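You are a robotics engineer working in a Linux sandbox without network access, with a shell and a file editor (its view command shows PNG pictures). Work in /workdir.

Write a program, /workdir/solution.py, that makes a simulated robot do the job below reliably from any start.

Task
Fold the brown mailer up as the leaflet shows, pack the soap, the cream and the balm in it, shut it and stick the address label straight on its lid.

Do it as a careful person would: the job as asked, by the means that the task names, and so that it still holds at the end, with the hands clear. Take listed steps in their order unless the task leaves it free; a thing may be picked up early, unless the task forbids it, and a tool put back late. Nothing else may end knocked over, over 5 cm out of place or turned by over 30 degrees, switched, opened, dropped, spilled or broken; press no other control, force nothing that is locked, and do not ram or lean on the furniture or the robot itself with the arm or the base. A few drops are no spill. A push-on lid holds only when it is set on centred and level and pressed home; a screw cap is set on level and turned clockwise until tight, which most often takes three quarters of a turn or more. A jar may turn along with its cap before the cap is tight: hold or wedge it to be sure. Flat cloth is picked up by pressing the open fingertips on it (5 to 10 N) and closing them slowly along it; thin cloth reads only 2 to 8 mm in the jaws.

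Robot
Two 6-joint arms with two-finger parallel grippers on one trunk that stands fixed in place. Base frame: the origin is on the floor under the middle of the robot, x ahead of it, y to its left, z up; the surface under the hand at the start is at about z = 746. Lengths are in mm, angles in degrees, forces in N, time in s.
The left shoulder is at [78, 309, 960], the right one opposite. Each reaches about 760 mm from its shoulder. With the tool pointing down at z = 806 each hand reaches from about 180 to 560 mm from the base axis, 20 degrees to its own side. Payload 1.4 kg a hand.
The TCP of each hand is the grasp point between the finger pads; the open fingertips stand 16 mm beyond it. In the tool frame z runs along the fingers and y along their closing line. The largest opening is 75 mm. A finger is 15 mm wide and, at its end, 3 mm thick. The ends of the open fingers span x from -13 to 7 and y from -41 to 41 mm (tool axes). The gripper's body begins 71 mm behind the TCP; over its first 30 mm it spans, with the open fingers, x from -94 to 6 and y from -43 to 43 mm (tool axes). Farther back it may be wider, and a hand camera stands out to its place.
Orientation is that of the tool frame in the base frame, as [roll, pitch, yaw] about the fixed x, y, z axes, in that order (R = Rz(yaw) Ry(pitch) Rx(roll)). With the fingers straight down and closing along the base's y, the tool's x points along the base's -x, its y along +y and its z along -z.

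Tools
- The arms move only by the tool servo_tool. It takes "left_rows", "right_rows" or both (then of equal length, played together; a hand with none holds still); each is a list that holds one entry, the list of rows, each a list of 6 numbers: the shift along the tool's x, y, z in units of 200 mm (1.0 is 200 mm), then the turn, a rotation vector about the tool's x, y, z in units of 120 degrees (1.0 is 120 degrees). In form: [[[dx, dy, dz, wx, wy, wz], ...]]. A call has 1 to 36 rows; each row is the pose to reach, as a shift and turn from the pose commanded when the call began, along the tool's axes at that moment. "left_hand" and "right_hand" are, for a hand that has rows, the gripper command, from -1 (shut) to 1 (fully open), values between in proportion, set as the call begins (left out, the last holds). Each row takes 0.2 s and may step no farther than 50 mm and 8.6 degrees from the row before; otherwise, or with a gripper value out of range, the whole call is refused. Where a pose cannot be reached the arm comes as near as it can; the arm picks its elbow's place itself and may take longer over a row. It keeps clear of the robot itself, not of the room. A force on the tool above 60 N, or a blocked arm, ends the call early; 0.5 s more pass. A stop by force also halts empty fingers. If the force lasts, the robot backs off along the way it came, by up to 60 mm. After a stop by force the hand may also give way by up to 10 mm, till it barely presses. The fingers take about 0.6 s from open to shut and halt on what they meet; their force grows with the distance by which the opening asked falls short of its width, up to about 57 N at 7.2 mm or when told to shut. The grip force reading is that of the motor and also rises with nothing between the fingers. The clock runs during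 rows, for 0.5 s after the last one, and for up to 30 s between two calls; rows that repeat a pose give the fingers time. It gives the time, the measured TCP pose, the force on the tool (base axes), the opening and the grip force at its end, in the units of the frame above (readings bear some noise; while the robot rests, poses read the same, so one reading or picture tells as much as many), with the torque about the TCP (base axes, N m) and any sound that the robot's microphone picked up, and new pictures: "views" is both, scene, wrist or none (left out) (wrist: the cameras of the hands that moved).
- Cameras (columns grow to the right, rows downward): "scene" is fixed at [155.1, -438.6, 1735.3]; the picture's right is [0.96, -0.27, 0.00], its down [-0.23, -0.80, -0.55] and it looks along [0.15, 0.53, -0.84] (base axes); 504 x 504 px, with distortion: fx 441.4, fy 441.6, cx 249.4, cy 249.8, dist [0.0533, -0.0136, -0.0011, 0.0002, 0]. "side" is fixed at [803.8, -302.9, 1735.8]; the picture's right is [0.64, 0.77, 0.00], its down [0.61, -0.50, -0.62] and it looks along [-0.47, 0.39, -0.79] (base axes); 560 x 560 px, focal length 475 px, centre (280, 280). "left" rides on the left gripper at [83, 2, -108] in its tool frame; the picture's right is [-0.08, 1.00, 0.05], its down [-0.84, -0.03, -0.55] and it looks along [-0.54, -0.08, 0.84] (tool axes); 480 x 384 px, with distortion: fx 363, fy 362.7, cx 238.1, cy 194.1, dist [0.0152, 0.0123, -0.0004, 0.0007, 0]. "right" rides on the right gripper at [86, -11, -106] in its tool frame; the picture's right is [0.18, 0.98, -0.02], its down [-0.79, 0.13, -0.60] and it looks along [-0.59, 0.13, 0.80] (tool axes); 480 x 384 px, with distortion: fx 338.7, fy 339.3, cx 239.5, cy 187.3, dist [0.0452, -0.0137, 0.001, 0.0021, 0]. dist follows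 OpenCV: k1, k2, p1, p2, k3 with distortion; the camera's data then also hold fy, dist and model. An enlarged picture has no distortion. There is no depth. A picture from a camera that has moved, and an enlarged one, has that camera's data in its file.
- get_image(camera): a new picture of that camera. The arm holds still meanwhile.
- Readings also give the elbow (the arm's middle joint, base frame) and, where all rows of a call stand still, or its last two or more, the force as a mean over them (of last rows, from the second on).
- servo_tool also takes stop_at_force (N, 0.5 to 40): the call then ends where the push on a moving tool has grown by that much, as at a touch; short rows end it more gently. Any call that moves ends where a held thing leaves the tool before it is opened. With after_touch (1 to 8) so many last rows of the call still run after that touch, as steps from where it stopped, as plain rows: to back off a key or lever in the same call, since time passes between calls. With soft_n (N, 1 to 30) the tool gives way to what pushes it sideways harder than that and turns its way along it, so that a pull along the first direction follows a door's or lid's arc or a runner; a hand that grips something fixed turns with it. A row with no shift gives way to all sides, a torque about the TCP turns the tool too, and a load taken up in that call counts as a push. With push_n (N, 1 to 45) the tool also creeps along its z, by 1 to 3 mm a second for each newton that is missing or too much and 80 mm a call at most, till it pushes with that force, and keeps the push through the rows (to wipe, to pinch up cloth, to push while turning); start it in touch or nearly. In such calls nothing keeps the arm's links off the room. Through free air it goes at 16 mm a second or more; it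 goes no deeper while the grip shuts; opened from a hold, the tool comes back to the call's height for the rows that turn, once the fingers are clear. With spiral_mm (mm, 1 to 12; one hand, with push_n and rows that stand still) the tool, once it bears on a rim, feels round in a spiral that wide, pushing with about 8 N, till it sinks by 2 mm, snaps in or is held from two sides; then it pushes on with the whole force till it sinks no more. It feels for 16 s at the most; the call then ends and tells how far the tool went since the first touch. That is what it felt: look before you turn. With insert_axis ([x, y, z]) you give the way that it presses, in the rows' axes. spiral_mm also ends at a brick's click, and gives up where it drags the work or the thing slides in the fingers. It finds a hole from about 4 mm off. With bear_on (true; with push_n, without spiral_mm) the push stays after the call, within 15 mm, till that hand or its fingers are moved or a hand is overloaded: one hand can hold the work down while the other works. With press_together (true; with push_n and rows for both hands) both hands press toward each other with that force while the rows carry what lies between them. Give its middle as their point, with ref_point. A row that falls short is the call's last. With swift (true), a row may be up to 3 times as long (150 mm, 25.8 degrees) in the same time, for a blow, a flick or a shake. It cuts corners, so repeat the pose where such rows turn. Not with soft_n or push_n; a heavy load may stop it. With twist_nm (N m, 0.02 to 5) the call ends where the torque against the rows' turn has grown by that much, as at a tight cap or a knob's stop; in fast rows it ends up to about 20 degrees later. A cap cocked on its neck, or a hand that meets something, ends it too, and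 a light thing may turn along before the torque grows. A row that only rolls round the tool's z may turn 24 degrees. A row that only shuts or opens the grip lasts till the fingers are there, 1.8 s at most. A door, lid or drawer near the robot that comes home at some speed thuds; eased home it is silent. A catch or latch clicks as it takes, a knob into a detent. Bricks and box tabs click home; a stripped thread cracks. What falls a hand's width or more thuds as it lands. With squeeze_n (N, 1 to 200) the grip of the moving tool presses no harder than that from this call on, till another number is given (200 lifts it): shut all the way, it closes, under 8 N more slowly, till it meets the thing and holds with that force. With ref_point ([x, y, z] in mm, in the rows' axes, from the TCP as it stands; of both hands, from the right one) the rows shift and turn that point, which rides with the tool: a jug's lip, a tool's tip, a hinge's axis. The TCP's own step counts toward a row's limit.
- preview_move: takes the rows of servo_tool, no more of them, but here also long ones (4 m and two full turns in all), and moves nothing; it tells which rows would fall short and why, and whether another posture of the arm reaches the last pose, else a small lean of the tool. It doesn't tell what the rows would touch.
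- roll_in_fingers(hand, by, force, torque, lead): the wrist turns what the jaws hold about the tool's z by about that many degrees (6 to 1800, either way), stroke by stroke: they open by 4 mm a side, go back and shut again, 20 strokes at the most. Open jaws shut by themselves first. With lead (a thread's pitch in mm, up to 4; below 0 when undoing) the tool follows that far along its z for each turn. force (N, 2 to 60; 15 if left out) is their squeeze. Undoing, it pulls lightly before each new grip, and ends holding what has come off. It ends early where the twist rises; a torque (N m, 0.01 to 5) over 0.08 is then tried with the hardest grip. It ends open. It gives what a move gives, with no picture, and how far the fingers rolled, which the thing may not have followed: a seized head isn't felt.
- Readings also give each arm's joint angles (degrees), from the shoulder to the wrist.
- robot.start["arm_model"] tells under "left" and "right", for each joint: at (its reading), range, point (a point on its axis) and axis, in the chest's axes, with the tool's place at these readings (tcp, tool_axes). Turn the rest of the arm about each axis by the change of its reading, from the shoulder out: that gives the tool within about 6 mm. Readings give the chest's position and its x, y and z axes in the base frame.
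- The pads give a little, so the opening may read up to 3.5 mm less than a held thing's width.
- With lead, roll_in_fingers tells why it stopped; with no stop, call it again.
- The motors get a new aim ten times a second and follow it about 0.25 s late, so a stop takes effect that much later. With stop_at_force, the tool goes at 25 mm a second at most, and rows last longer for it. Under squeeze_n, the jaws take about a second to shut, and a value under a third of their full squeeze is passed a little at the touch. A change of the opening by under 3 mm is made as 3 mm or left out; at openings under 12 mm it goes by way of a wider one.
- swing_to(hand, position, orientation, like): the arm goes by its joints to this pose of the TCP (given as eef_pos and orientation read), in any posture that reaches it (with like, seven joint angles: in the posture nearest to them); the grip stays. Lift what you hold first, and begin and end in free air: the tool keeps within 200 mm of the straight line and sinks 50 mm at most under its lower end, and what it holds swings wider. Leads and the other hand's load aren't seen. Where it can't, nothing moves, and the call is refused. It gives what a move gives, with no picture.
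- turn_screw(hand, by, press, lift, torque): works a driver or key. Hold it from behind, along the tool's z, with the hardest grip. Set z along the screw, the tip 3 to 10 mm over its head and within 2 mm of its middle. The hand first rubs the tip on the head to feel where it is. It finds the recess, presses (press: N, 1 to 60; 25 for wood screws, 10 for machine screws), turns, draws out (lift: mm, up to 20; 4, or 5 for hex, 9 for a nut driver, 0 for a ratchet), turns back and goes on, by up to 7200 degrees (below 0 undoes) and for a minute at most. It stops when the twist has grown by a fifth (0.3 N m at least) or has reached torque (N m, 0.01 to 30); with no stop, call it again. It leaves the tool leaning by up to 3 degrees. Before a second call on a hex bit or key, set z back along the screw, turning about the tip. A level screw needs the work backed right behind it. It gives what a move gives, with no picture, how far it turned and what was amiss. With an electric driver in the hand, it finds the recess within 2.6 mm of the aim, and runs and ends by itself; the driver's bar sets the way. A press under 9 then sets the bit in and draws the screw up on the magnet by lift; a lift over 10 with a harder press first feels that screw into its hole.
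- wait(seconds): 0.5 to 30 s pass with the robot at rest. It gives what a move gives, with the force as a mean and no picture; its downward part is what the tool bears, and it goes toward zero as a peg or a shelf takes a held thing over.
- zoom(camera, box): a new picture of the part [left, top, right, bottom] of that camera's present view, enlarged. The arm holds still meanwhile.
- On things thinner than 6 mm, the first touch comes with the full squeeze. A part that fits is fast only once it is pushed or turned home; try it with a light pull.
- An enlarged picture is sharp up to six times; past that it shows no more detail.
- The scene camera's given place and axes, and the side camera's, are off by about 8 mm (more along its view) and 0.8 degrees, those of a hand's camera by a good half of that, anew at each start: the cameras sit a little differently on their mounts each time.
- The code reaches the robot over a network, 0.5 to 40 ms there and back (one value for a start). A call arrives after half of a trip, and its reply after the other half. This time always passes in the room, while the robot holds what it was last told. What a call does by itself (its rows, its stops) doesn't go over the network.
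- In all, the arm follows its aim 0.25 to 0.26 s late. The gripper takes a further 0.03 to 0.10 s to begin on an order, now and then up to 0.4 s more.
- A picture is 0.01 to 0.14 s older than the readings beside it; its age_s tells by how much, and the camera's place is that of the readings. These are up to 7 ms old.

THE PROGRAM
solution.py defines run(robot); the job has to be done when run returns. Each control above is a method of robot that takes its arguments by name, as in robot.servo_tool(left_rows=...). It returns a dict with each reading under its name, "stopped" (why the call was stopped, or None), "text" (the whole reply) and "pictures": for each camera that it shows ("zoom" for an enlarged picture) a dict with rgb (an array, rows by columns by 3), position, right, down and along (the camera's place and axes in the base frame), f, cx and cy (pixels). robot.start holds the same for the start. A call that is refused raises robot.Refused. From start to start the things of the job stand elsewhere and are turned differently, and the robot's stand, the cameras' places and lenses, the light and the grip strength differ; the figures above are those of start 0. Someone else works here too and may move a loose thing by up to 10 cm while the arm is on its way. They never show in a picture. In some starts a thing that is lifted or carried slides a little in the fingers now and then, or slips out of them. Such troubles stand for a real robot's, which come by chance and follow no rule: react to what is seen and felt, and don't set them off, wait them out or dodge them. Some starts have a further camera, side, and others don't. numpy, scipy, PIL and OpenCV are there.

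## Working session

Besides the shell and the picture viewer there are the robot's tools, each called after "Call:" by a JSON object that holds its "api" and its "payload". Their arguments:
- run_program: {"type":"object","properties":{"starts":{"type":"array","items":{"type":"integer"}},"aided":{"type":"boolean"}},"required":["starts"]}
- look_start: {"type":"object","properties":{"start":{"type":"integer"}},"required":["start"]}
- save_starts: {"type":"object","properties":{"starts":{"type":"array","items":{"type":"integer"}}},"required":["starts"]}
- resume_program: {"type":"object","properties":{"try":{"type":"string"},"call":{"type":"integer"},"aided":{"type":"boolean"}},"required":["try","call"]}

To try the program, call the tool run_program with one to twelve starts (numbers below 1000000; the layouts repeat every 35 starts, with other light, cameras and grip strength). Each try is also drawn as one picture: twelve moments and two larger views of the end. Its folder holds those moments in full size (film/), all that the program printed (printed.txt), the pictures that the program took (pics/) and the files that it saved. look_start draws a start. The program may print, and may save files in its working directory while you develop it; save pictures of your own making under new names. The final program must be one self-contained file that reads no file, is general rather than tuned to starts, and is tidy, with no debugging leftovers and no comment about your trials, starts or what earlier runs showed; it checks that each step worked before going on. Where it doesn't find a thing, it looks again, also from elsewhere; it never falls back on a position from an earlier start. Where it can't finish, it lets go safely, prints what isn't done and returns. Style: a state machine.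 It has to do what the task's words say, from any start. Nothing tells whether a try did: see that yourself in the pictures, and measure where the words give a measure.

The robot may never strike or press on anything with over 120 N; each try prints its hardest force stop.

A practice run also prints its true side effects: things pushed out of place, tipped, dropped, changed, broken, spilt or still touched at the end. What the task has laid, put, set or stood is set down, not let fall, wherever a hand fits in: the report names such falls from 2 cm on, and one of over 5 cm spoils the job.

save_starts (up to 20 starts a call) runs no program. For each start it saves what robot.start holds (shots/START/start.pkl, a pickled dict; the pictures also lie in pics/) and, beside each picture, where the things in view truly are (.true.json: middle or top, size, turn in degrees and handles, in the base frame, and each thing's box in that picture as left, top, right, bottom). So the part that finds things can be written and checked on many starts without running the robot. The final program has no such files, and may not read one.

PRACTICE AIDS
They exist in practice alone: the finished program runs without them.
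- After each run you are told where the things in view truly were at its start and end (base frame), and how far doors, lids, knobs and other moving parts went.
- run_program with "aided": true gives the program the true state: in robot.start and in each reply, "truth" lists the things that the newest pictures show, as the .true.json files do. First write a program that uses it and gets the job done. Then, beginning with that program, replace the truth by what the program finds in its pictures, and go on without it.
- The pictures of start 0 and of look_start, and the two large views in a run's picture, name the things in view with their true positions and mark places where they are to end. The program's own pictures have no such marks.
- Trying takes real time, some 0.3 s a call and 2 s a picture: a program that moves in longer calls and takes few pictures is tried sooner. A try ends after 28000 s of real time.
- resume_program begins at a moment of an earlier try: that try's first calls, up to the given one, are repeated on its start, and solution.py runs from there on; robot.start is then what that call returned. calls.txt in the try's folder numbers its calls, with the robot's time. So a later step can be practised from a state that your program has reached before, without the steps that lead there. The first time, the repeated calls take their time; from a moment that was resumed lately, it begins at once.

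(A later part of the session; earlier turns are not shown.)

```bash
cd /workdir && cat tools/nn; ls runs 2>/dev/null | tail -3; ls -d */099* 2>/dev/null | head -20; tools/nn 099_start237 'CHECKPOINT survey' 70 220
```

```text
#!/bin/sh
# compact notes: nn RUN_startN 'from-regex' count [width]
awk -v p="$2" '$0~p{f=1} f' /workdir/runs/$1/notes.txt | grep -v -E "\] (plan|hold|choose|search) | N 1[0-9][0-9] " | sed 's/ [0-9]*s\]//; s/^\[//; s/TRUE //; s/CHECKPOINT//; s/\[ */[/g; s/  */ /g; s/ \]/]/g; s/ tilt0//; s/\(w [0-9]*\.[0-9]\)0/\1/' | cut -c1-${4:-160} | head -$3
099_start235
099_start236
099_start237
runs/099_start206
runs/099_start210
runs/099_start221
runs/099_start225
runs/099_start229
runs/099_start230
runs/099_start232
runs/099_start233
runs/099_start234
runs/099_start235
runs/099_start236
runs/099_start237
0 == survey 
4 blank scene 358 0.91 [417.1 -71.9]
6 blank side 313 0.79 [424.6 -71.]
8 sight right 121 0.64 [-1. 14.4 9.1 0.8 0.9 -5.3]
10 sight right 89 0.48 [5.3 0.7 -1.5 -0.4 1.8 0.3]
12 sight right 114 0.79 [-1.9 2.2 -1.3 -0.1 0.3 -0.1]
14 sight right 136 0.86 [-3.8 -0.4 -4. -0.5 0.5 -0.1]
16 sight right 96 0.55 [0.5 0.7 0.5 0.1 1.2 -0.2]
18 sight right 70 0.79 [0.1 0.9 -0.4 -0.3 0.4 -0.2]
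20 sight right 102 0.60 [1. 7.6 -1.9 -1.9 0.6 -1.]
22 sight right 72 0.43 [7.4 4.3 2.4 -0.8 2.7 -0.5]
24 sight right 110 0.67 [-1.2 1.5 0.9 -0.4 -0.6 -0.1]
26 sight right 100 0.65 [0.8 -4.5 -2.7 1.8 0.9 0.2]
28 sight right 43 0.39 [3.9 2.6 0.7 -1.7 2.1 0.4]
28 sight right 43 0.39 [3.9 2.6 0.7 -1.7 2.1 0.4]
30 sight right 111 0.75 [-1.7 0.3 -0.5 -0.2 0.1 -0.]
32 sight right 72 0.66 [-0.1 0.9 -0.1 -0.4 -0.4 -0.]
32 calibrated right [0.6 0.6 0.3 0.2 0.7 8.2 0.2 0.2] [-0.2 0.9 -0.4 1.2 -0.6 4.8 -0.2 0. -0.5 -0.5 -0.9 0. 0.7 0.3 0.2 0.2 -3.8 12. 4.6 0.1 -0.7 -0.2 -0.6 0.8 -1.3 -0.4 0.1 0.3]
38 found address label [422.7 -398.4] err [-2.3 1.5 0.9 0.1] [0. 0.]
41 sight left 159 0.68 [-5.1 3.1 11.2 -3.5 -0.8 1.6]
43 sight left 121 0.56 [3.6 0.7 -0.1 -0.5 -0.3 0.2]
45 sight left 127 0.68 [3.1 -1.4 1.5 -0.9 -0.4 0.3]
47 sight left 164 0.80 [-5.5 1.8 -5.3 0.7 0.3 0.1]
49 sight left 127 0.60 [0. 1.3 -1. -0.2 1.2 -0.2]
51 sight left 86 0.54 [-0.2 1. 0.8 0.6 0.7 -0.2]
53 sight left 143 0.58 [-0.5 -1.9 1.4 0.4 0.4 0.2]
55 sight left 109 0.61 [-1.5 0.5 -1.7 -0.3 -0.5 -0.3]
57 sight left 110 0.60 [-0.6 3. -4. -1.2 -0.1 -0.6]
59 sight left 91 0.53 [3.5 3.4 -0.8 -1.2 1.1 -1.3]
61 sight left 68 0.53 [1.1 -1.3 1.6 0.7 -0.5 -0.1]
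61 FAILURE the left hand's camera does not make out the blank ['state_survey', 'calibrate']
67 == survey box[423, -87, 748] yaw4
71 blank scene 362 0.92 [422.1 -81.9]
73 blank side 316 0.80 [420.1 -82.]
75 sight right 140 0.68 [1.7 2.9 1.4 -0.2 0.3 -0.]
77 sight right 91 0.44 [6.7 -4.3 -2.7 -0. 1.9 0.6]
79 sight right 125 0.73 [1.7 -4. -2.2 0.2 0.3 -0.1]
81 sight right 133 0.84 [-3.3 -0.1 -3.1 -0.5 0.4 -0.]
83 sight right 100 0.57 [0.3 0.9 0.4 0. 1.4 -0.2]
85 sight right 77 0.86 [0.2 0.4 -0.4 -0.2 0.5 -0.2]
87 sight right 100 0.58 [0.7 7.6 -2.2 -1.8 0.5 -0.9]
89 sight right 72 0.43 [7.7 4.3 2.3 -0.9 2.6 -0.5]
91 sight right 115 0.72 [-0.9 2.6 0.8 -0.5 -0.3 -0.1]
93 sight right 109 0.69 [1.1 -4.8 -3.2 1.9 0.7 0.1]
95 sight right 45 0.41 [3.6 3.3 0.2 -1.6 2.2 0.5]
95 sight right 45 0.41 [3.6 3.4 0.2 -1.6 2.2 0.5]
97 sight right 117 0.78 [-1.7 0.1 -0.9 -0.1 -0.1 -0.1]
99 sight right 64 0.56 [0.5 0.6 0.5 -0.2 -0.1 0.]
99 sight right 64 0.56 [0.5 0.6 0.5 -0.2 -0.1 0.]
99 calibrated right [0.6 0.2 0.2 0.2 0.9 9.2 0.3] [-0.3 0.9 -0.5 1.1 -0.7 4.7 -0.1 -0.1 -0.4 -0.4 -0.8 -0. 0.7 0.3 0.2 0.2 0.1 2.2 4.7 0. -0.7 -0.2 -0.6 0.8 -0.9 -0.4 0.1 0.3]
105 found address label [423.3 -399.2] err [-2.7 0.9 0.9 0.] [0. 0.]
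108 sight left 147 0.63 [0.1 -0.2 -1.4 -0.1 -0.3 -0.1]
110 sight left 158 0.65 [4.1 2.9 -0.1 -0.4 -0.2 0.2]
112 sight left 136 0.67 [1.5 -1. 1.7 -0.1 0.1 -0.1]
114 sight left 164 0.80 [-4. 1.2 -2.5 0.1 0.1 0.2]
116 sight left 142 0.65 [-1.9 1.4 0.4 0.3 0.4 -0.1]
118 sight left 96 0.58 [0.6 -0.6 1.4 0.3 0.2 -0.1]
118 sight left 96 0.58 [0.6 -0.6 1.4 0.3 0.2 -0.1]
120 sight left 151 0.61 [0.2 -3.3 1.2 0.4 0.5 0.2]
120 sight left 151 0.61 [0.2 -3.3 1.2 0.4 0.5 0.2]
122 sight left 101 0.57 [-0. 0.8 -2.3 -0.4 -0.2 -0.6]
122 sight left 101 0.57 [-0. 0.8 -2.3 -0.4 -0.2 -0.6]
124 sight left 99 0.55 [0.6 1.8 -6.2 -1.9 0.1 -0.1]
124 sight left 99 0.55 [0.6 1.8 -6.2 -1.9 0.1 -0.1]
126 sight left 93 0.54 [5.2 4.3 -1.6 -1.2 1.5 -1.5]
126 sight left 93 0.54 [5.2 4.3 -1.6 -1.2 1.5 -1.5]
128 sight left 75 0.59 [0.5 -1.8 1.8 0.7 -0.2 -0.]
128 sight left 75 0.59 [0.5 -1.8 1.8 0.7 -0.2 -0.]
128 FAILURE the left hand's camera does not make out the blank ['state_survey', 'calibrate']
134 == survey 
```

```bash
cd /workdir && ls runs/099_start237/pics | head -40; cat tools/show.py | head -40; head -30 runs/099_start237/printed.txt
```

```text
000_left.json
000_left.png
000_right.json
000_right.png
000_scene.json
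000_scene.png
000_side.json
000_side.png
003_scene.json
003_scene.png
004_zoom.json
004_zoom.png
005_side.json
005_side.png
006_zoom.json
006_zoom.png
008_right.json
008_right.png
011_right.json
011_right.png
013_right.json
013_right.png
016_right.json
016_right.png
018_right.json
018_right.png
021_right.json
021_right.png
023_right.json
023_right.png
026_right.json
026_right.png
028_right.json
028_right.png
031_right.json
031_right.png
033_right.json
033_right.png
036_right.json
036_right.png
"""show.py [run] [-c cols] [-s scale] [-n from to] [-k cams]: contact sheet of a run's pictures"""
import sys,glob,pickle,cv2,numpy as np,argparse
sys.path.insert(0,'/workdir/tools')
from sheet import sheet
p=argparse.ArgumentParser(); p.add_argument('run',nargs='?'); p.add_argument('-c',type=int,default=3); p.add_argument('-s',type=int,default=420); p.add_argument('-n',type=int,nargs=2,default=(0,99999)); p.add_argument('-i',type=int,nargs='*'); p.add_argument('-k',default='')
a=p.parse_args()
run=sorted(glob.glob('/workdir/runs/'+(a.run or '')+'*'))[-1]
ims=[]
import os; sys.path.insert(0,'/workdir/tools'); from logs import load
for e in load(os.path.basename(run)):
    for c,pic in e['reply'].get('pictures',{}).items():
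        if a.n[0]<=e['n']<=a.n[1] and (not a.k or c in a.k) and (not a.i or e['n'] in a.i):
            im=pic['rgb']; k=a.s/im.shape[1]; im=cv2.resize((255*np.clip(im/np.percentile(im,99.5),0,1)**.75).astype(np.uint8),None,fx=k,fy=k,interpolation=cv2.INTER_AREA if k<1 else cv2.INTER_CUBIC)
            cv2.putText(im,'%d %s'%(e['n'],c),(4,16),0,.5,(0,255,255),1); ims.append(im)
print(run,len(ims)); ims=ims or [__import__('numpy').zeros((20,20,3),'uint8')]; sheet(ims,min(a.c,len(ims)),'/workdir/view/a.png')
survey: the left hand's camera does not make out the blank
survey: the left hand's camera does not make out the blank
Not done: the step 'front' and all that follows it
```

```bash
cd /workdir && cat src/b_card.py
```

```text
from a_kin import *  # DEV


# ---------------------------------------------------------------- the mailer's shape
# Mailer frame: origin on the table under the middle of the bottom, x toward the lid,
# y to the left, z up. Lengths are those of the die cut.

THICK = 3.0
MID = THICK / 2
DEPTH, WIDTH, HEIGHT = 56.5, 98.3, 63.0
LID_AT, TUCK_AT, TUCK_END = 119.4, 227.8, 284.4
EAR_AT, EAR_END = 95.0, 147.5
TOP_AT, INNER_AT, INNER_END = 161.4, 168.1, 229.5
WING_AT, WING_END = 86.7, 141.1
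SIGN = {"left": 1, "right": -1}


class Panel:
    """A stiff part of the blank. Its rim lists (x, y, cut): cut marks the edge to the next corner."""

    def __init__(self, parent, point, axis, rim, holes=()):
        self.parent, self.point, self.axis = parent, vec(*point, MID), np.array(axis, float)
        self.outline = np.array([c[:2] for c in rim], float)
        places, normals = [], []
        for loop, way in [(rim, 1)] + [(hole, -1) for hole in holes]:
            xy = np.array([c[:2] for c in loop], float)
            nxt = np.roll(xy, -1, 0)
            way *= np.sign((xy[:, 0] * nxt[:, 1] - xy[:, 1] * nxt[:, 0]).sum())
            for a, b, corner in zip(xy, nxt, loop):
                length = np.linalg.norm(b - a)
                count = max(1, int((length - 3) / 4))
                if corner[2] and length > 4:
                    for s in (np.arange(count) - (count - 1) / 2) * 4 / length + 0.5:
                        places.append([*(a + s * (b - a)), MID])
                        normals.append(way * vec(b[1] - a[1], a[0] - b[0], 0) / length)
        self.places, self.normals = np.reshape(places, (-1, 3)), np.reshape(normals, (-1, 3))
        self.corner = self.outline.min(0) - 2
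        cover = np.ones((np.ptp(self.outline, axis=0)[::-1] + 5).astype(int), np.uint8)
        cv2.fillPoly(cover, [np.round((self.outline - self.corner) * 8).astype(np.int32)], 0, shift=3)
        self.beside = ndimage.distance_transform_edt(cover) - ndimage.distance_transform_edt(1 - cover)

    def outside(self, xy):
        """How far points in the panel's plane lie beyond its rim; negative within."""
        within = np.clip(xy - self.corner, 0, np.array(self.beside.shape[::-1]) - 1)
        i = np.round(within).astype(int)
        return self.beside[i[..., 1], i[..., 0]] + np.linalg.norm(xy - self.corner - within, axis=-1)

    def covers(self, xy):
        return self.outside(xy) < 0


def die_cut():
    def both(half):
        back = [(x, -y, half[i - 1][2] if i else 0) for i, (x, y, _) in enumerate(half)]
        return half + back[::-1]

    slots = [[(a * 17.7, b * 89.6, 1), (a * 41.3, b * 89.6, 1), (a * 41.3, b * 94.1, 1), (a * 17.7, b * 94.1, 1)]
             for a in (1, -1) for b in (1, -1)]
    panels = {
        "bottom": Panel(None, (-DEPTH, 0), -EY, both([(-DEPTH, WIDTH, 0), (DEPTH, WIDTH, 0)]), slots),
        "front": Panel(None, (-DEPTH, 0), EY, both(
            [(-DEPTH, 95.7, 0), (-119.1, 95.7, 1), (-119.1, 11, 1), (-113.6, 9.5, 1), (-109.6, 5.5, 1),
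             (-108.1, 0.1, 1)])),
        "back": Panel("bottom", (DEPTH, 0), -EY, both([(DEPTH, 95.7, 0), (LID_AT, 95.7, 0)])),
        "lid": Panel("back", (LID_AT, 0), -EY, both(
            [(LID_AT, 87.7, 0), (220.7, 87.7, 1), (228.4, 87.7, 1), (228.4, 82.7, 0)])),
        "tuck": Panel("lid", (TUCK_AT, 0), -EY, both(
            [(TUCK_AT, 82.7, 1), (264.4, 82.7, 1), (272.1, 81.2, 1), (278.5, 76.8, 1), (282.9, 70.4, 1),
             (TUCK_END, 62.7, 1)])),
    }
    ear = [(59.4, EAR_AT, 1), (59.4, 144, 1), (62.6, EAR_END, 1), (101.3, EAR_END, 1), (115.1, 122.8, 1),
           (116.9, EAR_AT, 0)]
    for side, s in SIGN.items():
        for name, parent, at, rim in (
            ("outer", "bottom", WIDTH, [(-56.5, WIDTH, 1), (-57.7, 104, 1), (-57.7, 162.2, 0), (57.7, 162.2, 1),
                                        (57.7, 104, 1), (56.5, WIDTH, 0)]),
            ("top", side + " outer", TOP_AT, [(-53.7, TOP_AT, 1), (-53.6, INNER_AT, 0), (53.6, INNER_AT, 1),
                                              (53.7, TOP_AT, 0)]),
            ("inner", side + " top", INNER_AT, [
                (-53.6, INNER_AT, 1), (-50.7, INNER_END, 1), (-40.5, INNER_END, 0), (-38.5, 232.5, 0),
                (-20.5, 232.5, 0), (-18.5, INNER_END, 1), (18.5, INNER_END, 0), (20.5, 232.5, 0), (38.5, 232.5, 0),
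                (40.5, INNER_END, 1), (50.7, INNER_END, 1), (53.6, INNER_AT, 0)]),
            ("front ear", "front", EAR_AT, [(-x, y, cut) for x, y, cut in ear]),
            ("back ear", "back", EAR_AT, ear),
            ("wing", "lid", WING_AT, [(121.4, WING_AT, 1), (123.9, 98, 1), (130.6, 110, 1), (141.2, 122.2, 1),
                                      (153.7, 132.2, 1), (167.9, WING_END, 1), (202.9, WING_END, 1),
                                      (221.2, WING_AT, 0)]),
        ):
            panels[f"{side} {name}"] = Panel(parent, (0, s * at), s * EX, [(x, s * y, cut) for x, y, cut in rim])
    return panels


PANELS = die_cut()


def folded(angles):
    """Pose of each panel in the mailer frame. Bottom and front wall both swing up from the table, about one crease."""
    poses = {}
    for name, p in PANELS.items():
        poses[name] = poses.get(p.parent, np.eye(4)) @ hinge(p.point, p.axis, angles.get(name, 0.0))
    return poses


def cut_edges(angles):
    """Points along all cut edges with their outward normals and their panels' normals."""
    poses = folded(angles)
    places = np.vstack([apply(poses[n], p.places) for n, p in PANELS.items()])
    normals = np.vstack([p.normals @ poses[n][:3, :3].T for n, p in PANELS.items()])
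    faces = np.vstack([np.tile(poses[n][:3, 2], (len(p.places), 1)) for n, p in PANELS.items()])
    return places, normals, faces


EDGE_OWNER = np.concatenate([[n] * len(p.places) for n, p in PANELS.items()])


def in_sight(angles, places, owners, eye):
    """Which points no other panel hides from the eye."""
    seen = np.ones(len(places), bool)
    for name, t in folded(angles).items():
        back = inv(t)
        a, b = apply(back, places), apply(back, eye)
        s = (MID - a[:, 2]) / (b[2] - a[:, 2] + 1e-9)
        cross = a + s[:, None] * (b - a)
        seen &= ~((s > 0) & (s < 1) & (np.abs(a[:, 2] - MID) > MID + 0.2) & (owners != name)
                  & PANELS[name].covers(cross[:, :2]))
    return seen


# ---------------------------------------------------------------- pictures

class View:
    """A picture with its camera."""

    def __init__(self, picture):
        self.rgb = np.asarray(picture["rgb"], np.uint8)
        axes = np.c_[picture["right"], picture["down"], picture["along"]]
        self.pose = frame(Rotation.from_matrix(axes).as_matrix(), picture["position"])
        self.f = vec(picture["f"], picture.get("fy", picture["f"]))
        self.centre = vec(picture["cx"], picture["cy"]) - 0.5
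        self.dist = np.array(picture.get("dist", np.zeros(5)), float)
        log = np.log(self.rgb.astype(np.float32) + 6)
        self.layers = np.dstack([np.log(self.rgb.astype(np.float32) @ np.float32([0.3, 0.59, 0.11]) + 6),
                                 log[..., 0] - log[..., 1], log[..., 1] - log[..., 2]])
        self.free = np.ones(self.rgb.shape[:2], np.float32)

    def distort(self, xy):
        k1, k2, p1, p2, k3 = self.dist
        x, y = xy[..., 0], xy[..., 1]
        r2 = np.minimum(x * x + y * y, 1.5)
        s = 1 + r2 * (k1 + r2 * (k2 + r2 * k3))
        return np.stack([x * s + 2 * p1 * x * y + p2 * (r2 + 2 * x * x),
                         y * s + p1 * (r2 + 2 * y * y) + 2 * p2 * x * y], -1)

    def project(self, pts, pose):
        c = apply(inv(pose), pts)
        xy = np.clip(c[..., :2] / np.maximum(c[..., 2:], 1e-3), -4, 4)
        return self.distort(xy) * self.f + self.centre

    def rays(self, px, pose):
        seen = (np.asarray(px, float) - self.centre) / self.f
        xy = seen.copy()
        for _ in range(5):
            xy += seen - self.distort(xy)
        return np.concatenate([xy, np.ones_like(xy[..., :1])], -1) @ pose[:3, :3].T

    def on_plane(self, px, pose, z):
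        d = self.rays(px, pose)
        return pose[:3, 3] + d * (z - pose[2, 3]) / d[..., 2:]


def sample(image, px):
    """The image's values at these pixels; zero outside."""
    flat = np.ascontiguousarray(px, np.float32).reshape(-1, px.shape[-2], 2)
    out = cv2.remap(image, flat, None, cv2.INTER_LINEAR, borderMode=cv2.BORDER_CONSTANT)
    return out.reshape(px.shape[:-1] + image.shape[2:])


def plan_grid(low, high, step, z):
    x, y = np.meshgrid(np.arange(low[0], high[0], step), np.arange(low[1], high[1], step))
    return np.dstack([x, y, np.full_like(x, z)])


def placed(x, y, yaw, z=0.0):
    return frame(rot(EZ, yaw), (x, y, z))


def search_blank(view, pose, reach, yaws, step):
    """Best place of the flat blank on the plane z = 0, within reach of the origin, and its score."""
    half = np.ceil((300 + np.asarray(reach)) / step) * step
    px = view.project(plan_grid(-half, half + 1, step, THICK), pose)
    coarse = max(0.5, 0.4 * step * view.f[0] / np.linalg.norm(pose[:3, 3]))
    valid = cv2.erode((sample(view.free, px) > 0.99).astype(np.float32), np.ones((5, 5)))
    red = cv2.GaussianBlur(sample(cv2.GaussianBlur(view.layers[..., 1], (0, 0), coarse), px), (0, 0), 1.0)
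    slope = np.dstack(np.gradient(red)[::-1])
    slope *= (valid / (np.linalg.norm(slope, axis=2) + 0.02))[..., None]
    dark = cv2.morphologyEx(view.layers[..., 0], cv2.MORPH_BLACKHAT, np.ones((7, 7)))
    dark = sample(cv2.GaussianBlur(np.clip(dark - 0.1, 0, 0.4), (0, 0), coarse), px) * valid
    dark = cv2.GaussianBlur(dark, (0, 0), 1.0) - cv2.GaussianBlur(dark, (0, 0), 4.0)
    field = np.dstack([slope, 5 * dark]).astype(np.float32)
    places, normals, _ = cut_edges({})
    size = int(np.ceil(300 / step))
    best = (-1.0, None)
    for yaw in yaws:
        r = rot(EZ, yaw)
        p, n = places @ r.T, normals @ r.T
        facing = (n * unit(pose[:3, 3] - p)).sum(1) > 0.1
        stencil = np.zeros((2 * size + 1, 2 * size + 1, 3), np.float32)
        i = np.round(p[:, :2] / step).astype(int) + size
        np.add.at(stencil, (i[:, 1], i[:, 0]), np.c_[-n[:, :2], facing])
        _, score, _, at = cv2.minMaxLoc(cv2.matchTemplate(field, stencil, cv2.TM_CCORR))
        if score > best[0]:
            best = (score, placed(*((np.array(at) + size) * step - half), yaw))
    return best[1], best[0]


def profiles(layers, free, px, across, reach):
    """A picture's layers along short lines through px, and whether each line is unobstructed."""
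    offsets = np.arange(-reach, reach + 0.1, 0.5)
    line = px[:, None] + offsets[None, :, None] * across[:, None]
    along = across[:, None, ::-1] * vec(1, -1)
    values = sum(sample(layers, line + k * along) for k in (-1.5, 0, 1.5)) / 3
    return offsets, values, sample(free, line) > 0.99


def peaks(offsets, score, spread):
    """Sub-pixel place and height of the best peak in each row, nearer ones preferred."""
    top = (score >= np.roll(score, 1, 1)) & (score > np.roll(score, -1, 1))
    i = np.argmax(np.where(top, np.minimum(score, 2.5) * np.exp(-0.5 * (offsets / spread) ** 2), 0), 1)
    i = np.clip(i, 1, len(offsets) - 2)
    a, b, c = (score[np.arange(len(i)), i + k] for k in (-1, 0, 1))
    shift = np.clip(0.5 * (a - c) / np.minimum(a - 2 * b + c, -1e-9), -1, 1)
    return offsets[i] + 0.5 * shift, np.where(top[np.arange(len(i)), i] & (np.minimum(a, c) > 0), b, 0)


def match_edges(view, pose, angles, spread, only=None):
    """Look for the mailer's cut edges near where they should show.

    Returns the edge points used, how far off their panel's middle plane each is taken,
    the search directions, the found pixels and a weight for each.
    """
    places, normals, faces = cut_edges(angles)
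    sight = unit(pose[:3, 3] - places)
    side = np.sign((faces * sight).sum(1))
    px = view.project(places, pose)
    along = view.project(places + np.cross(faces, normals), pose) - px
    across = unit(along[:, ::-1] * vec(1, -1) + 1e-9)
    across *= np.sign(((view.project(places + normals, pose) - px) * across).sum(1))[:, None]
    width = np.abs(((view.project(places + THICK * faces, pose) - px) * across).sum(1))
    dark = ((normals * sight).sum(1) > 0) & (width > 0.5)
    lift = np.where(dark, 0, side * MID)
    px = view.project(places + lift[:, None] * faces, pose)
    use = (sample(view.free, px) > 0.99) & in_sight(angles, places, EDGE_OWNER, pose[:3, 3])
    use &= ~crowded(angles, places + 2.6 * normals)
    if only is not None:
        use &= np.isin(EDGE_OWNER, only)
    index = np.flatnonzero(use)
    if not len(index):
        return index, lift[index], across[index], px[index], lift[index]
    px, across, width, dark = px[index], across[index], width[index], dark[index]
    margin = 0.5 * width.max() + 3
    offsets, values, free = profiles(view.layers, view.free, px, across, np.ceil(2.5 * spread + margin))
    light = ndimage.gaussian_filter1d(values[..., 0], 1.2, axis=1)
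    rise = np.gradient(light, axis=1)
    rows, cols = np.arange(len(px))[:, None], np.arange(len(offsets))[None]
    k = np.maximum(np.round(width), 2).astype(int)[:, None]
    before, after = -rise[rows, np.maximum(cols - k, 0)], rise[rows, np.minimum(cols + k, cols.max())]
    ridge = np.where(np.minimum(before, after) > 0, np.sqrt(np.abs(before * after)), 0) / 0.04
    tints = ndimage.gaussian_filter1d(values[..., 1:], 2.5, axis=1) * vec(1, 0.6)
    step = np.gradient(np.linalg.norm(tints - np.median(tints[:, 0], 0), axis=-1), axis=1) / 0.009
    score = np.where(dark[:, None], ridge, step) * ndimage.minimum_filter1d(free, 13, axis=1)
    score[:, np.abs(offsets) > 2.5 * spread + 0.6] = 0
    offset, height = peaks(offsets, score, spread)
    weight = np.clip(height - 0.4, 0, 1) * np.where(dark, 1.0, 0.5)
    return index, lift[index], across, px + offset[:, None] * across, weight


def crowded(angles, points):
    """Which points lie within some panel: an edge so close to another is no clear feature."""
    hit = np.zeros(len(points), bool)
    for name, t in folded(angles).items():
        p = apply(inv(t), points)
        hit |= (np.abs(p[:, 2] - MID) < MID) & PANELS[name].covers(p[:, :2]) & (EDGE_OWNER != name)
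    return hit


def refine(x, sigma, measure, spreads, mean=0.0):
    """Robust Gauss-Newton fit. measure(x, spread) gives a residual function and weights."""
    x = np.array(x, float)
    prior = 1 / np.asarray(sigma, float) ** 2
    for spread in spreads:
        residual, weight = measure(x, spread)
        r = residual(x)
        jac = np.stack([(residual(x + d) - r) / 0.02 for d in 0.02 * np.eye(len(x))], 1)
        step = np.zeros(len(x))
        for _ in range(6):
            w = weight / (1 + ((r + jac @ step) / (0.4 * spread)) ** 2) / (0.5 * spread) ** 2
            info = jac.T @ (jac * w[:, None])
            step = -np.linalg.solve(info + np.diag(prior), jac.T @ (w * r) + prior * (x - mean))
        x += step
    return x, info, residual(x), weight


def fit_camera(view, pose, angles, sigma, spreads, only=None):
    """The camera's pose in the mailer frame, with its information matrix and the edges' agreement."""
    def measure(x, spread):
        index, lift, across, found, weight = match_edges(view, nudge(pose, x), angles, spread, only)
        places, _, faces = cut_edges(angles)
        pts = places[index] + lift[:, None] * faces[index]
        return (lambda y: ((view.project(pts, nudge(pose, y)) - found) * across).sum(1)), weight

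    x, info, r, weight = refine(np.zeros(6), sigma, measure, spreads)
    good = int(((np.abs(r) < 1.2) & (weight > 0.1)).sum())
    return nudge(pose, x), info, good, good / max(len(r), 1)
```

```bash
cd /workdir && python3 tools/show.py 099_start237 -c 3 -s 480 -i 8 10 22 28 43 51 && ls tools && cat tools/cal.py | head -40
```

```text
/workdir/runs/099_start237 6
bm
build.py
cal.py
calls.py
ctx.py
data.py
dent.py
dev.py
ed.py
film.py
final.py
lab.py
labfit.py
last
layouts.py
lid.py
logs.py
looks.py
map.py
mk.py
mm
mock.py
n
nn
nr
one.py
q.py
rect0.py
roll.py
scan.py
ser.py
sheet.py
show.py
sm
t1.py
t10.py
t11.py
t12.py
t13.py
t14.py
t15.py
t2.py
t3.py
t4.py
t5.py
t6.py
t7.py
t8.py
t9.py
vis.py
vis2.py
"""re-run the calibration offline on logged pictures"""
import sys; sys.path.insert(0,'/workdir/tools')
from data import *
for run in sys.argv[1:]:
    L=load(run); job=job_of(run,0); out=[]
    for h in HANDS:
        es=[e for e in pics(L) if h in e['reply']['pictures'] and e['place'] is not None and e['n']<60][:13]
        job.place=es[0]['place']; arm=job.arms[h]; views=[]; sh=[]
        for e in es:
            if np.abs(gap(e['place'],job.place)).max()>1e-3: continue
            c,v=view_of(job,e)
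            if arm.tip[2]>200 and views: continue
            views.append(v)
            if len(views) in (3,8): arm.trace_fingers(views)
            ok=job.sight_blank(h,v,len(arm.sights)<5)
            sh.append(DEV['notes'][-1].split()[5])
            if ok: mis=arm.calibrate()
        print(run[-3:],h[0],' '.join(s[2:] for s in sh),'| n',len(arm.sights),'misfit %.1f %.1f'%(np.median(mis),mis.max()))
```

View /workdir/view/a.png

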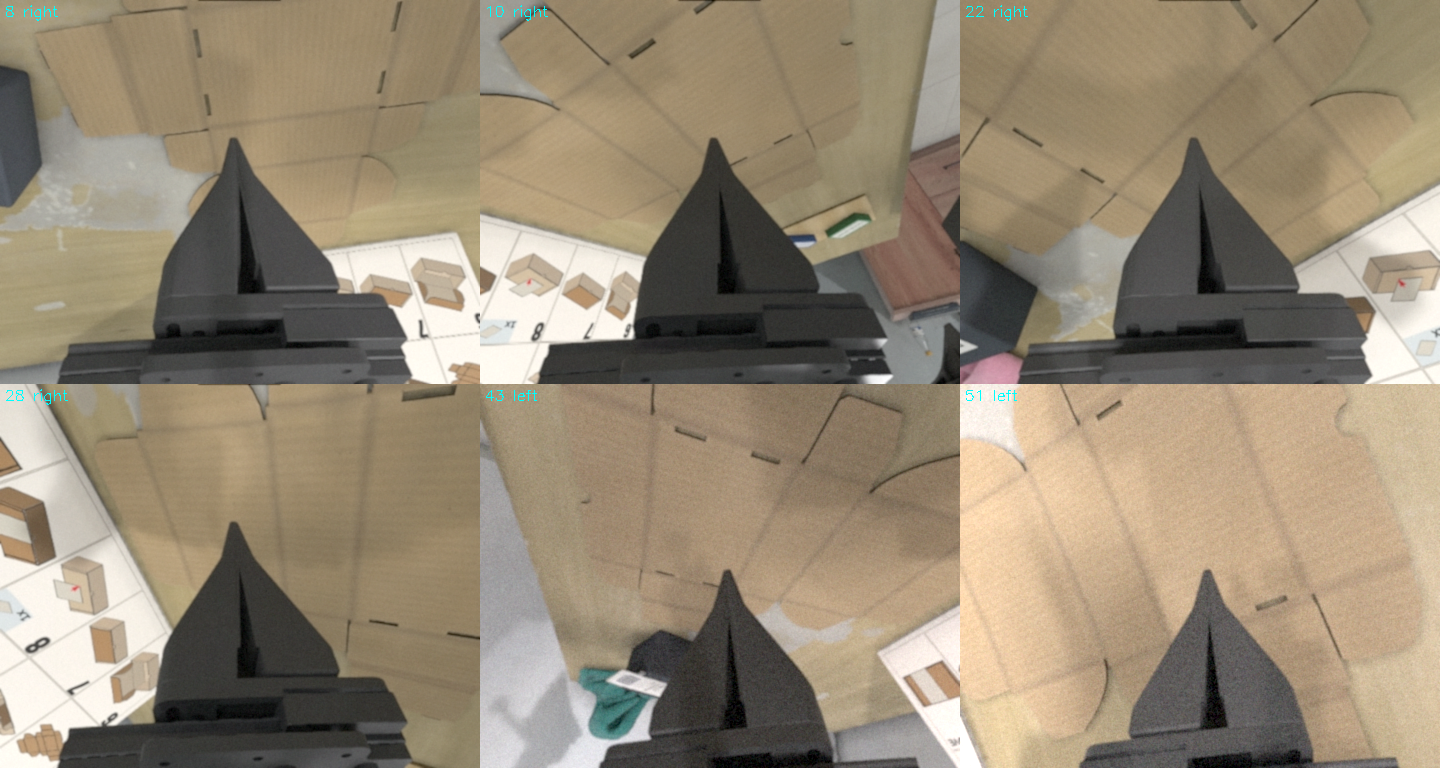

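```bash
cd /workdir && grep -E "calibrated|look|==|FAIL" runs/099_start237/notes.txt | sed 's/ [0-9]*s\]//; s/^\[//; s/TRUE //; s/CHECKPOINT//; s/\[ */[/g; s/  */ /g; s/ \]/]/g' | cut -c1-230 | tail -42; cat tools/data.py
```

```text
0 == survey 
32 calibrated right [0.6 0.6 0.3 0.2 0.7 8.2 0.2 0.2] [-0.2 0.9 -0.4 1.2 -0.6 4.8 -0.2 0. -0.5 -0.5 -0.9 0. 0.7 0.3 0.2 0.2 -3.8 12. 4.6 0.1 -0.7 -0.2 -0.6 0.8 -1.3 -0.4 0.1 0.3]
61 FAILURE the left hand's camera does not make out the blank ['state_survey', 'calibrate']
67 == survey box[423, -87, 748] yaw4 tilt0
99 calibrated right [0.6 0.2 0.2 0.2 0.9 9.2 0.3] [-0.3 0.9 -0.5 1.1 -0.7 4.7 -0.1 -0.1 -0.4 -0.4 -0.8 -0. 0.7 0.3 0.2 0.2 0.1 2.2 4.7 0. -0.7 -0.2 -0.6 0.8 -0.9 -0.4 0.1 0.3]
128 FAILURE the left hand's camera does not make out the blank ['state_survey', 'calibrate']
134 == survey 
166 calibrated right [0.5 0.4 0.2 0.2 0.9 9.9 0.2] [-0.3 0.8 -0.5 1.2 -0.7 4.6 -0.1 -0. -0.4 -0.3 -0.8 -0. 0.6 0.3 0.2 0.1 2.5 2.5 3.9 -0. -0.7 -0.2 -0.5 0.7 -1.3 -0.4 0. 0.4]
195 calibrated left [0.7 0.1 0.4 0.4 0. 0.2 0.9 1.3] [-0.4 1.2 -0.3 -2.5 -1.9 1.3 -0.2 0.1 -0.3 -0.5 -0.5 -0.1 0.4 0.2 0.2 0.2 -12.8 8.7 7.4 -0.1 -1.1 0.2 0.4 -0.7 -2.8 -0.1 0.8 -0.1]
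207 look [0.2 -0.3 0.] 92%/3 1s
207 == align 
220 look [4.9 -3.1 0.3] 91%/3 1s
220 == tip box[406, -41, 748] yaw1 tilt0
258 look [-5. 9.6 -0.6] 84%/3 bottom 21(99) Ltop 15(2) RfrontE 11(2) WRONG RfrontE 11/1 2s
258 == prop 
273 look [-1.8 -10. -5.7] 85%/3 bottom 1(99) front 27(99) back 54(99) RfrontE 2(54) 2s
273 == back 
294 look [-0.3 -0.6 -0.1] 84%/3 back 86(99) LbackE -9(58) RbackE -9(24) 2s
294 == front 
313 look [23.1 1.5 -5.9] 84%/3 front 40(33) LfrontE 1(43) RfrontE 1(13) 3s
332 look [21.5 -3.8 -5.3] 63%/3 UNSOUND front 33(10) Ltop -8(4) Linner 14(4) LfrontE 6(13) LbackE -14(14) RfrontE 6(15) WRONG RfrontE 6/1 WRONG LfrontE 6/0 OFF [-3.1 0.8 0.4] 6s
351 look [22.2 -6.4 -5.9] 85%/3 front 41(11) LfrontE 0(34) LbackE -8(51) RfrontE 0(16) 2s
370 look [18.5 -7.3 -5.1] 85%/3 front 41(19) LfrontE 0(53) RfrontE 0(14) 2s
389 look [7.2 -3.1 -2.2] 85%/3 front 42(24) LfrontE 0(44) RfrontE 1(8) 2s
408 look [3.4 -1.5 -0.7] 84%/3 front 42(13) LfrontE 0(49) RfrontE 0(15) 2s
"""offline access to logged pictures with the program's own classes"""
import sys,pickle,os,glob,numpy as np,json,time
sys.path.insert(0,'/workdir/tools')
from sheet import sheet
src='\n'.join(l for f in sorted(glob.glob('/workdir/src/[a-z]_*.py')) for l in open(f).read().split('\n') if not l.endswith('# DEV'))
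open('/tmp/all.py','w').write(src); G={'__name__':'sol','CHECKPOINT':''}; exec(compile(src,'/tmp/all.py','exec'),G)
globals().update({k:v for k,v in G.items() if k!='__name__'}); thaw=G['_thaw']
from logs import load
def job_of(run,k=0,cls='Labeller'):
    f=sorted(glob.glob(f'/workdir/runs/{run}/ck_*.pkl'),key=lambda f:int(f.split('_')[-1][:-4]))[k]
    c=G.get('Job',G[cls]); job=c.__new__(c); job.__dict__.update(thaw(pickle.load(open(f,'rb'))[1])); job.arms=job.rig.arms; return job
def view_of(job,e):
    for h,a in job.arms.items(): a.q,a.slack,a.opening=e['q'][h]
    (c,p),=e['reply']['pictures'].items()
    if c in HANDS: return c,job.arms[c].view(p)
    v=View(p); c=min(e['fixed'],key=lambda k:np.linalg.norm(e['fixed'][k][:2,3]-v.pose[:2,3])); v.pose=job.rig.fixed[c].pose; return c,v
def pics(L): return [e for e in L if e['reply'].get('pictures')]
def all_truth(L):
    T={}
    for e in L:
        for t in e['reply'].get('truth',[]): T.setdefault(t['name'],t)
    return T
def work_from_true(job,T):
    m=T['brown mailer']; return job.place@inv(placed(*m['centre'][:2],m['yaw']+90,m['centre'][2]-1.5))
```

```bash
cd /workdir && cat src/h_walls.py
```

```text
from g_sight import *  # DEV


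# ---------------------------------------------------------------- front and back walls, ears

OVERBEND, SET_AT = 140.0, 150.0


def turned_for_folding(x, y):
    """The farther left the blank lies, the more it is turned and moved off for the left hand to get under its lid."""
    return placed(np.clip(392 + 0.33 * y, x, x + 40), y, np.clip(13 + 0.13 * y, 4, 24))


class WallFolder(Looker):
    """Card springs back by about two fifths, so each crease is held far beyond square until it sets."""

    def flap_rim(self, side, u, outer=0.0, roll=0.0):
        angles = {side + " outer": outer, side + " top": roll / 2, side + " inner": roll / 2}
        return self.rim(side + " inner", (u, SIGN[side] * INNER_END), SIGN[side] * 90, angles)

    def pry(self, hand):
        """Get a fingertip under the side flap: bear on its edge and carry that up until the crease gives, then slide in."""
        arm, way, opening = self.arms[hand], SIGN[hand], 50
        rim, spot = self.flap_rim(hand, -2), vec(0, way * opening / 2, TIP[2])
        inward = -rim[:3, 1]

        def at(out, up, tilt):
            return fork(rim, way, opening, tilt, 0, out, up + 1.9 * math.sin(math.radians(tilt)))

        def astray():
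            return apply(arm.pose, spot) - apply(arm.goal, spot)

        def table():
            self.rig.press(hand, -3 * EZ, 2)
            return astray()[2] + 0.3

        for _ in range(3 * (self.face(hand + " inner", (0, way * INNER_END, 0))[0][2] < 9)):
            self.go(hand, at(7, 22, 12), opening, [at(7, 0, 12)], 40)
            z = table()
            self.rig.play({hand: [at(out, z, 12) for out in (7, 5, 3, 1, -0.5, -0.5, -0.5)]}, None,
                          {hand: [push * inward - 1.5 * EZ for push in (0, 0.8, 1.5, 1.8, 2.7, 2.7, 3)]})
            rolls = (0, 2, 5, 9, 14, 20, 27, 34, 41, 48, 52)
            arc = [self.flap_rim(hand, -2, min(roll / 2, 3), roll) for roll in rolls]
            self.rig.play({hand: [shifted(at(-0.5, z, 12), (r - rim)[:3, 3]) for r in arc]}, None,
                          {hand: [r[:3, :3] @ vec(0, -min(3.5 + a / 3, 7.5), min(0.3 + a / 16, 2)) for r, a in zip(arc, rolls)]})
            st(self, "rubbed", hand, spot)  # TRACE
            if astray() @ arc[-1][:3, 1] > -10:
                self.rig.call("wait", seconds=2)
                st(self, "rubbed", hand, spot)  # TRACE
                self.rig.line(hand, [at(12, 75, 20)])
                break
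        self.go(hand, at(9, 25, 45), opening, [at(7, 0, 45)], 50)
        z = table()
        st(self, "set", hand, spot)  # TRACE
        self.rig.play({hand: [at(out, z, 45) for out in (7, 5, 2, -1, -4, -7)]}, None,
                      {hand: [0 * inward, inward, 2 * inward - 0.3 * EZ]})
        st(self, "wedged", hand, spot)  # TRACE

    def tip_up(self):
        """Take the left flap and swing the blank up round its front crease, so that the lid leaves the table."""
        hand, roll = "left", 40
        turned = turned_for_folding(*self.place[:2, 3])

        def grasp(lean, angle=0.0, place=self.place, opening=THICK):
            tipping = place @ folded({"bottom": angle})["bottom"] @ inv(self.place)
            return tipping @ fork(self.flap_rim(hand, 28, 0, roll), 1, opening, 90, lean, depth=24)

        lean, swing, off = self.choose(
            hand, [(abs(b - 20) / 100 - a / 15 + x / 25, (b, a, x))
                   for b in range(0, 46, 5) for a in (55, 60, 65) for x in (0, 10, 20)],
            [(lambda b, a, x, k=k: grasp(b, k * a), {}, THICK) for k in (0, 0.5, 1)]
            + [(lambda b, a, x: grasp(b, 22, shifted(turned, x * EX)), {}, THICK)], False, ["left inner"])
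        turned = shifted(turned, off * EX)
        self.hold("right", -2, [-45], 24)
        self.pry(hand)
        self.rig.line(hand, [fork(self.flap_rim(hand, -2), 1, 50, 48, 0, -18, 9),
                             shifted(grasp(lean, opening=50), -9 * EZ)], 40)
        st(self, "under", hand)  # TRACE
        self.rig.play({hand: [shifted(grasp(lean, opening=w), -k * EZ)
                              for w, k in ((34, 9), (18, 9), (3, 8), (3, 4), (3, 0))]}, {hand: 0})
        st(self, "gripped", hand)  # TRACE
        if self.arms[hand].opening < 1:
            raise Failure("the side flap did not come off the table")
        self.hold("right", -88, [-45], 18, [{}, {"bottom": swing}])
        self.rig.line(hand, [grasp(lean, a) for a in np.arange(5, swing + 1, 5)], 60)
        st(self, "swung", hand)  # TRACE
        self.rig.call("wait", seconds=6)
        self.rig.line(hand, [grasp(lean, a) for a in np.arange(swing - 5, 24, -5)], 60)
        self.angles.update({"bottom": 22, "front": 0, "left top": 13})
        self.release("right")
        self.rig.line(hand, [grasp(lean, 22, blend(self.place, turned, k)) for k in (0, 0.33, 0.67, 1)], 50)
        self.place = turned
        self.hold("right", -88, [-45], 14)
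        self.rig.grip(hand, 30)
        self.rig.line(hand, [backed(self.arms[hand].goal, 65)])
        st(self, "released", hand)  # TRACE

    def behind(self, panel, point, changes, off=0.0):
        """A stop on the outer face of a panel, in the shape that the mailer has after these changes."""
        angles = self.shape(changes)
        place, normal = self.face(panel, (*point, -off), angles)
        return Stop(place, -normal, angles)

    def raise_back(self):
        """Prop the lid on the left fingers, press the bottom down and swing the back wall upright."""
        if "right" not in self.holds:
            self.hold("right", -88, [-45], 14, [{"bottom": 22, "front": 0}])
            self.angles.update(bottom=min(self.angles["front"] - 5, 22), front=0)
            self.look("left", "lid", "left wing")
        stops = [self.behind("lid", (138, v), {"left wing": w}, off) for v, w, off in ((150, 0, 16), (114, 10, 16), (78, 40, 4))]
        stops += [self.behind("lid", (150, 78), {"bottom": 0, "back": a, "left wing": w})
                  for a, w in ((44, 40), (62, 20), (80, 0), (98, 0))]
        outside, under, *poses = self.plan("left", stops, mate=False)
        way_in = [outside, under, shifted(poses[0], -6 * EZ), poses[0]]
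        self.go("left", outside, 0, way_in[1:])
        try:
            self.hold("right", 12, [8], 25, [{"bottom": 0, "front": 27, "back": a} for a in (90, 100)])
        except Failure:
            self.rig.line("left", way_in[::-1], 60)
            raise
        note("mate gap", self.room("left", poses)[:, -2] + 10)  # TRACE
        self.angles.update(bottom=0, front=27, back=50)
        self.shove("left", poses[1:], [-2.5 * s.normal for s in stops[3:]], 35)
        st(self, "raised", "left")  # TRACE
        self.rig.call("wait", seconds=6)
        self.rig.line("left", poses[-2:0:-1], 80)
        self.release("right")
        st(self, "let go", "left")  # TRACE

    def crease(self, hand, panel, point, shapes, force, seconds, rest):
        """Push on a panel's outer face so that the mailer goes through these shapes, and ease back to one of them."""
        stops = [self.behind(panel, point, a, 10 * (i == 0)) for i, a in enumerate(shapes)]
        poses = self.plan(hand, stops)
        self.go(hand, poses[0], 0)
        self.shove(hand, poses, [-force * s.normal * min(1, i / 3) for i, s in enumerate(stops)], 35)
        st(self, panel, hand)  # TRACE
        self.rig.call("wait", seconds=seconds)
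        self.rig.line(hand, poses[rest:-1][::-1], 45)
        st(self, panel, hand)  # TRACE

    def square_back(self, hand):
        """Nearly upright, the back wall has its ear under the side flap's way and its lid behind it."""
        self.crease(hand, "lid", (175, SIGN[hand] * 70), [{"back": self.angles["back"]}, {"back": 87}], 2.5, 0.5, 0)
        self.angles["back"] = 85

    def bear_down(self, hand, wall, spot=TIP):
        """Press a wall on over while its ears give way, and keep it there until its crease has set."""
        arm, force = self.arms[hand], 10.0
        push = unit(self.panel(wall, {wall: OVERBEND})[:3, 2] - 2.2 * EZ)
        for _ in range(10):
            self.rig.press(hand, force * push, 4)
            u, _, z = apply(inv(self.place) @ arm.pose, spot)
            along = DEPTH + (u if wall == "front" else -u)
            angle = 180 - math.degrees(math.atan2(z - 5, along))
            st(self, f"{wall} {force:.0f} N {angle:.0f}", hand)  # TRACE
            force = np.clip(force + np.clip(1.5 * (SET_AT - angle), -7, 5), 4, 30)
        self.rig.press(hand, 3 * push, 3)
        self.angles.update({wall: 88, f"left {wall} ear": -14, f"right {wall} ear": -14})

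    def hold_flap(self):
        if self.holds.get("right") != "flap":
            self.hold("right", 0, [-188], 40, [{"back": a} for a in range(70, 145, 8)], 72)

    def set_back(self):
        now = self.angles["back"]
        steps = np.linspace(now, 118, 1 + math.ceil((118 - now) / 25))
        # A push high on the lid is light, and does not drag the blank round the hand that holds it.
        stops = [self.behind("lid", (np.interp(a, (85, 118), (190, 148)), 60), {"back": a}, 9 * (a == now)) for a in steps]
        stops += [self.behind("back", point, {"back": a}) for point, a in (((126, 55), 124), ((110, 38), 129), ((110, 38), OVERBEND))]
        stops[-1].lean = 15
        poses = self.plan("left", stops)
        pushes = [-s.normal * 4 * min(1, (s.angles["back"] - now) / 90) for s in stops]
        for i in (-3, -2):
            pushes[i] += 2 * unit(stops[-2].point - stops[-4].point)
        self.go("left", poses[0], 0)
        self.shove("left", poses, pushes, 35)
        st(self, "back", "left")  # TRACE
        self.bear_down("left", "back")
        self.rig.line("left", poses[max(0, np.searchsorted(steps, 82) - 1):-1][::-1], 80)
        st(self, "back", "left")  # TRACE

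    def set_front(self):
        """Carry the front wall's edge up on an open finger, then push it on over with the fingertip."""
        hand, opening = "left", 26
        steps = [self.angles["front"] - 8] + [a for a in range(40, 146, 15) if a > self.angles["front"] + 5]

        def at(way, tilt, lean, v, angle, out=0.0):
            tip = polar(62.6, angle) - polar(11, max(angle, 90 - tilt)) + MID
            return fork(self.rim("bottom", (-DEPTH, v), 180), way, opening, tilt, lean, tip[0] + out, max(tip[1], 5))

        # The nearer the push is to the hand that holds the blank, the less it turns it.
        options = [(abs(t - 20) / 40 + abs(b) / 100 + v / 130, (w, t, b, v))
                   for w in (1, -1) for t in (8, 14, 20) for b in (-20, 0, 20) for v in (22, -22, -36)]
        pick = self.choose(hand, options, [(lambda *o, a=a: at(*o, a, 6), self.shape({"front": 0}), opening)
                                           for a in (steps[0], 90, 145)])
        first = at(*pick, steps[0], 6)
        self.go(hand, shifted(first, 40 * EZ), opening, [first])
        poses = [at(*pick, a) for a in steps]
        self.shove(hand, poses, [max(0, a - 25) / 24 * self.panel("front", {"front": a})[:3, 2] for a in steps], 11)
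        st(self, "front", hand)  # TRACE
        self.bear_down(hand, "front", vec(0, pick[0] * opening / 2, TIP[2]))
        self.rig.line(hand, [at(*pick, a) for a in (130, 110, 90, 70)] + [shifted(at(*pick, 70), 30 * EZ)], 80)
        st(self, "front", hand)  # TRACE

    def fold_ear(self, side, wall):
        """The push is low on the ear, so that it hardly tips the wall that carries it."""
        ear, end = f"{side} {wall} ear", 157
        now, upright = self.angles[ear], self.angles[wall]
        steps = np.linspace(now, end, 1 + math.ceil((end - now) / 24))
        sunk = min(upright, 76) if ear == "left back ear" else upright
        shapes = [{ear: a, wall: np.interp(a, (90, end), (upright, sunk))} for a in steps]
        point = (70 if wall == "back" else -68, SIGN[side] * 139)
        self.crease(side, ear, point, shapes, 2.0, 8, max(0, np.searchsorted(steps, 86) - 1))
        self.angles.update({ear: 93, wall: sunk})
```

```bash
cd /workdir && awk '/== back/{f=1} f' runs/099_start237/notes.txt | sed 's/ [0-9]*s\]//; s/^\[//; s/TRUE //; s/CHECKPOINT//; s/\[ */[/g; s/  */ /g; s/ \]/]/g' | cut -c1-200 | head -52; python3 tools/calls.py 099_start237 294 300 left
```

```text
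295 servo l at [-106  -38   19] goal [-108  -36   15] w 25.8 g 0 F [-1  0  1] 134/29/86 front=24  
296 servo l at [-61 -34  54] goal [-53 -37  57] w 26.2 g 2 F [-4  2  0] 132/27/86 box[402, -42, 748] yaw1 tilt0 front=68  
297 servo l at [-27 -24  13] goal [ -4 -37  36] w 26.2 g 2 F [-7  3  1] 129/23/86 box[423, -41, 748] yaw-4 tilt0 front=74  
298 servo l at [-27 -22   9] goal [ -4 -37  36] w 26.2 g 1 F [-2 -1  4] 129/22/85   
299 servo l at [-26 -22  10] goal [ -4 -37  36] w 26.2 g 2 F [ 0 -2 -1] 129/22/85   
300 servo l at [-27 -22   9] goal [ -4 -37  36] w 26.2 g 1 F [-1  0 -1] 129/22/85   
```

```bash
cd /workdir && for r in runs/09[389]_start*; do echo -n "${r#runs/} "; awk '/== front/{f=1} /== ear/{f=0} f' $r/notes.txt | grep -E "choose|look|\] front left" | sed 's/^\[[0-9]* [0-9]*s\]//; s/TRUE //; s/CHECKPOINT//; s/\[ */[/g; s/  */ /g; s/ \]/]/g; s/choose left//; s/) \[.*/)/; s/%.*//' | cut -c1-70 | head -3 | tr '\n' ' '; echo; done
```

```text
093_start208 
093_start209 
093_start210 
093_start211 
093_start212 
093_start213 
093_start214 
093_start215 
093_start216 
093_start217 
093_start218 
093_start219 
098_start220 
098_start221 
098_start222 
098_start223 
098_start224 
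098_start225 
098_start226 
098_start227 
098_start228 
098_start229 
098_start230 
098_start231 
099_start206 
099_start210 
099_start221 
099_start225 
099_start229 
099_start230 
099_start232 
099_start233 
099_start234 
099_start235 
099_start236 
099_start237 
```

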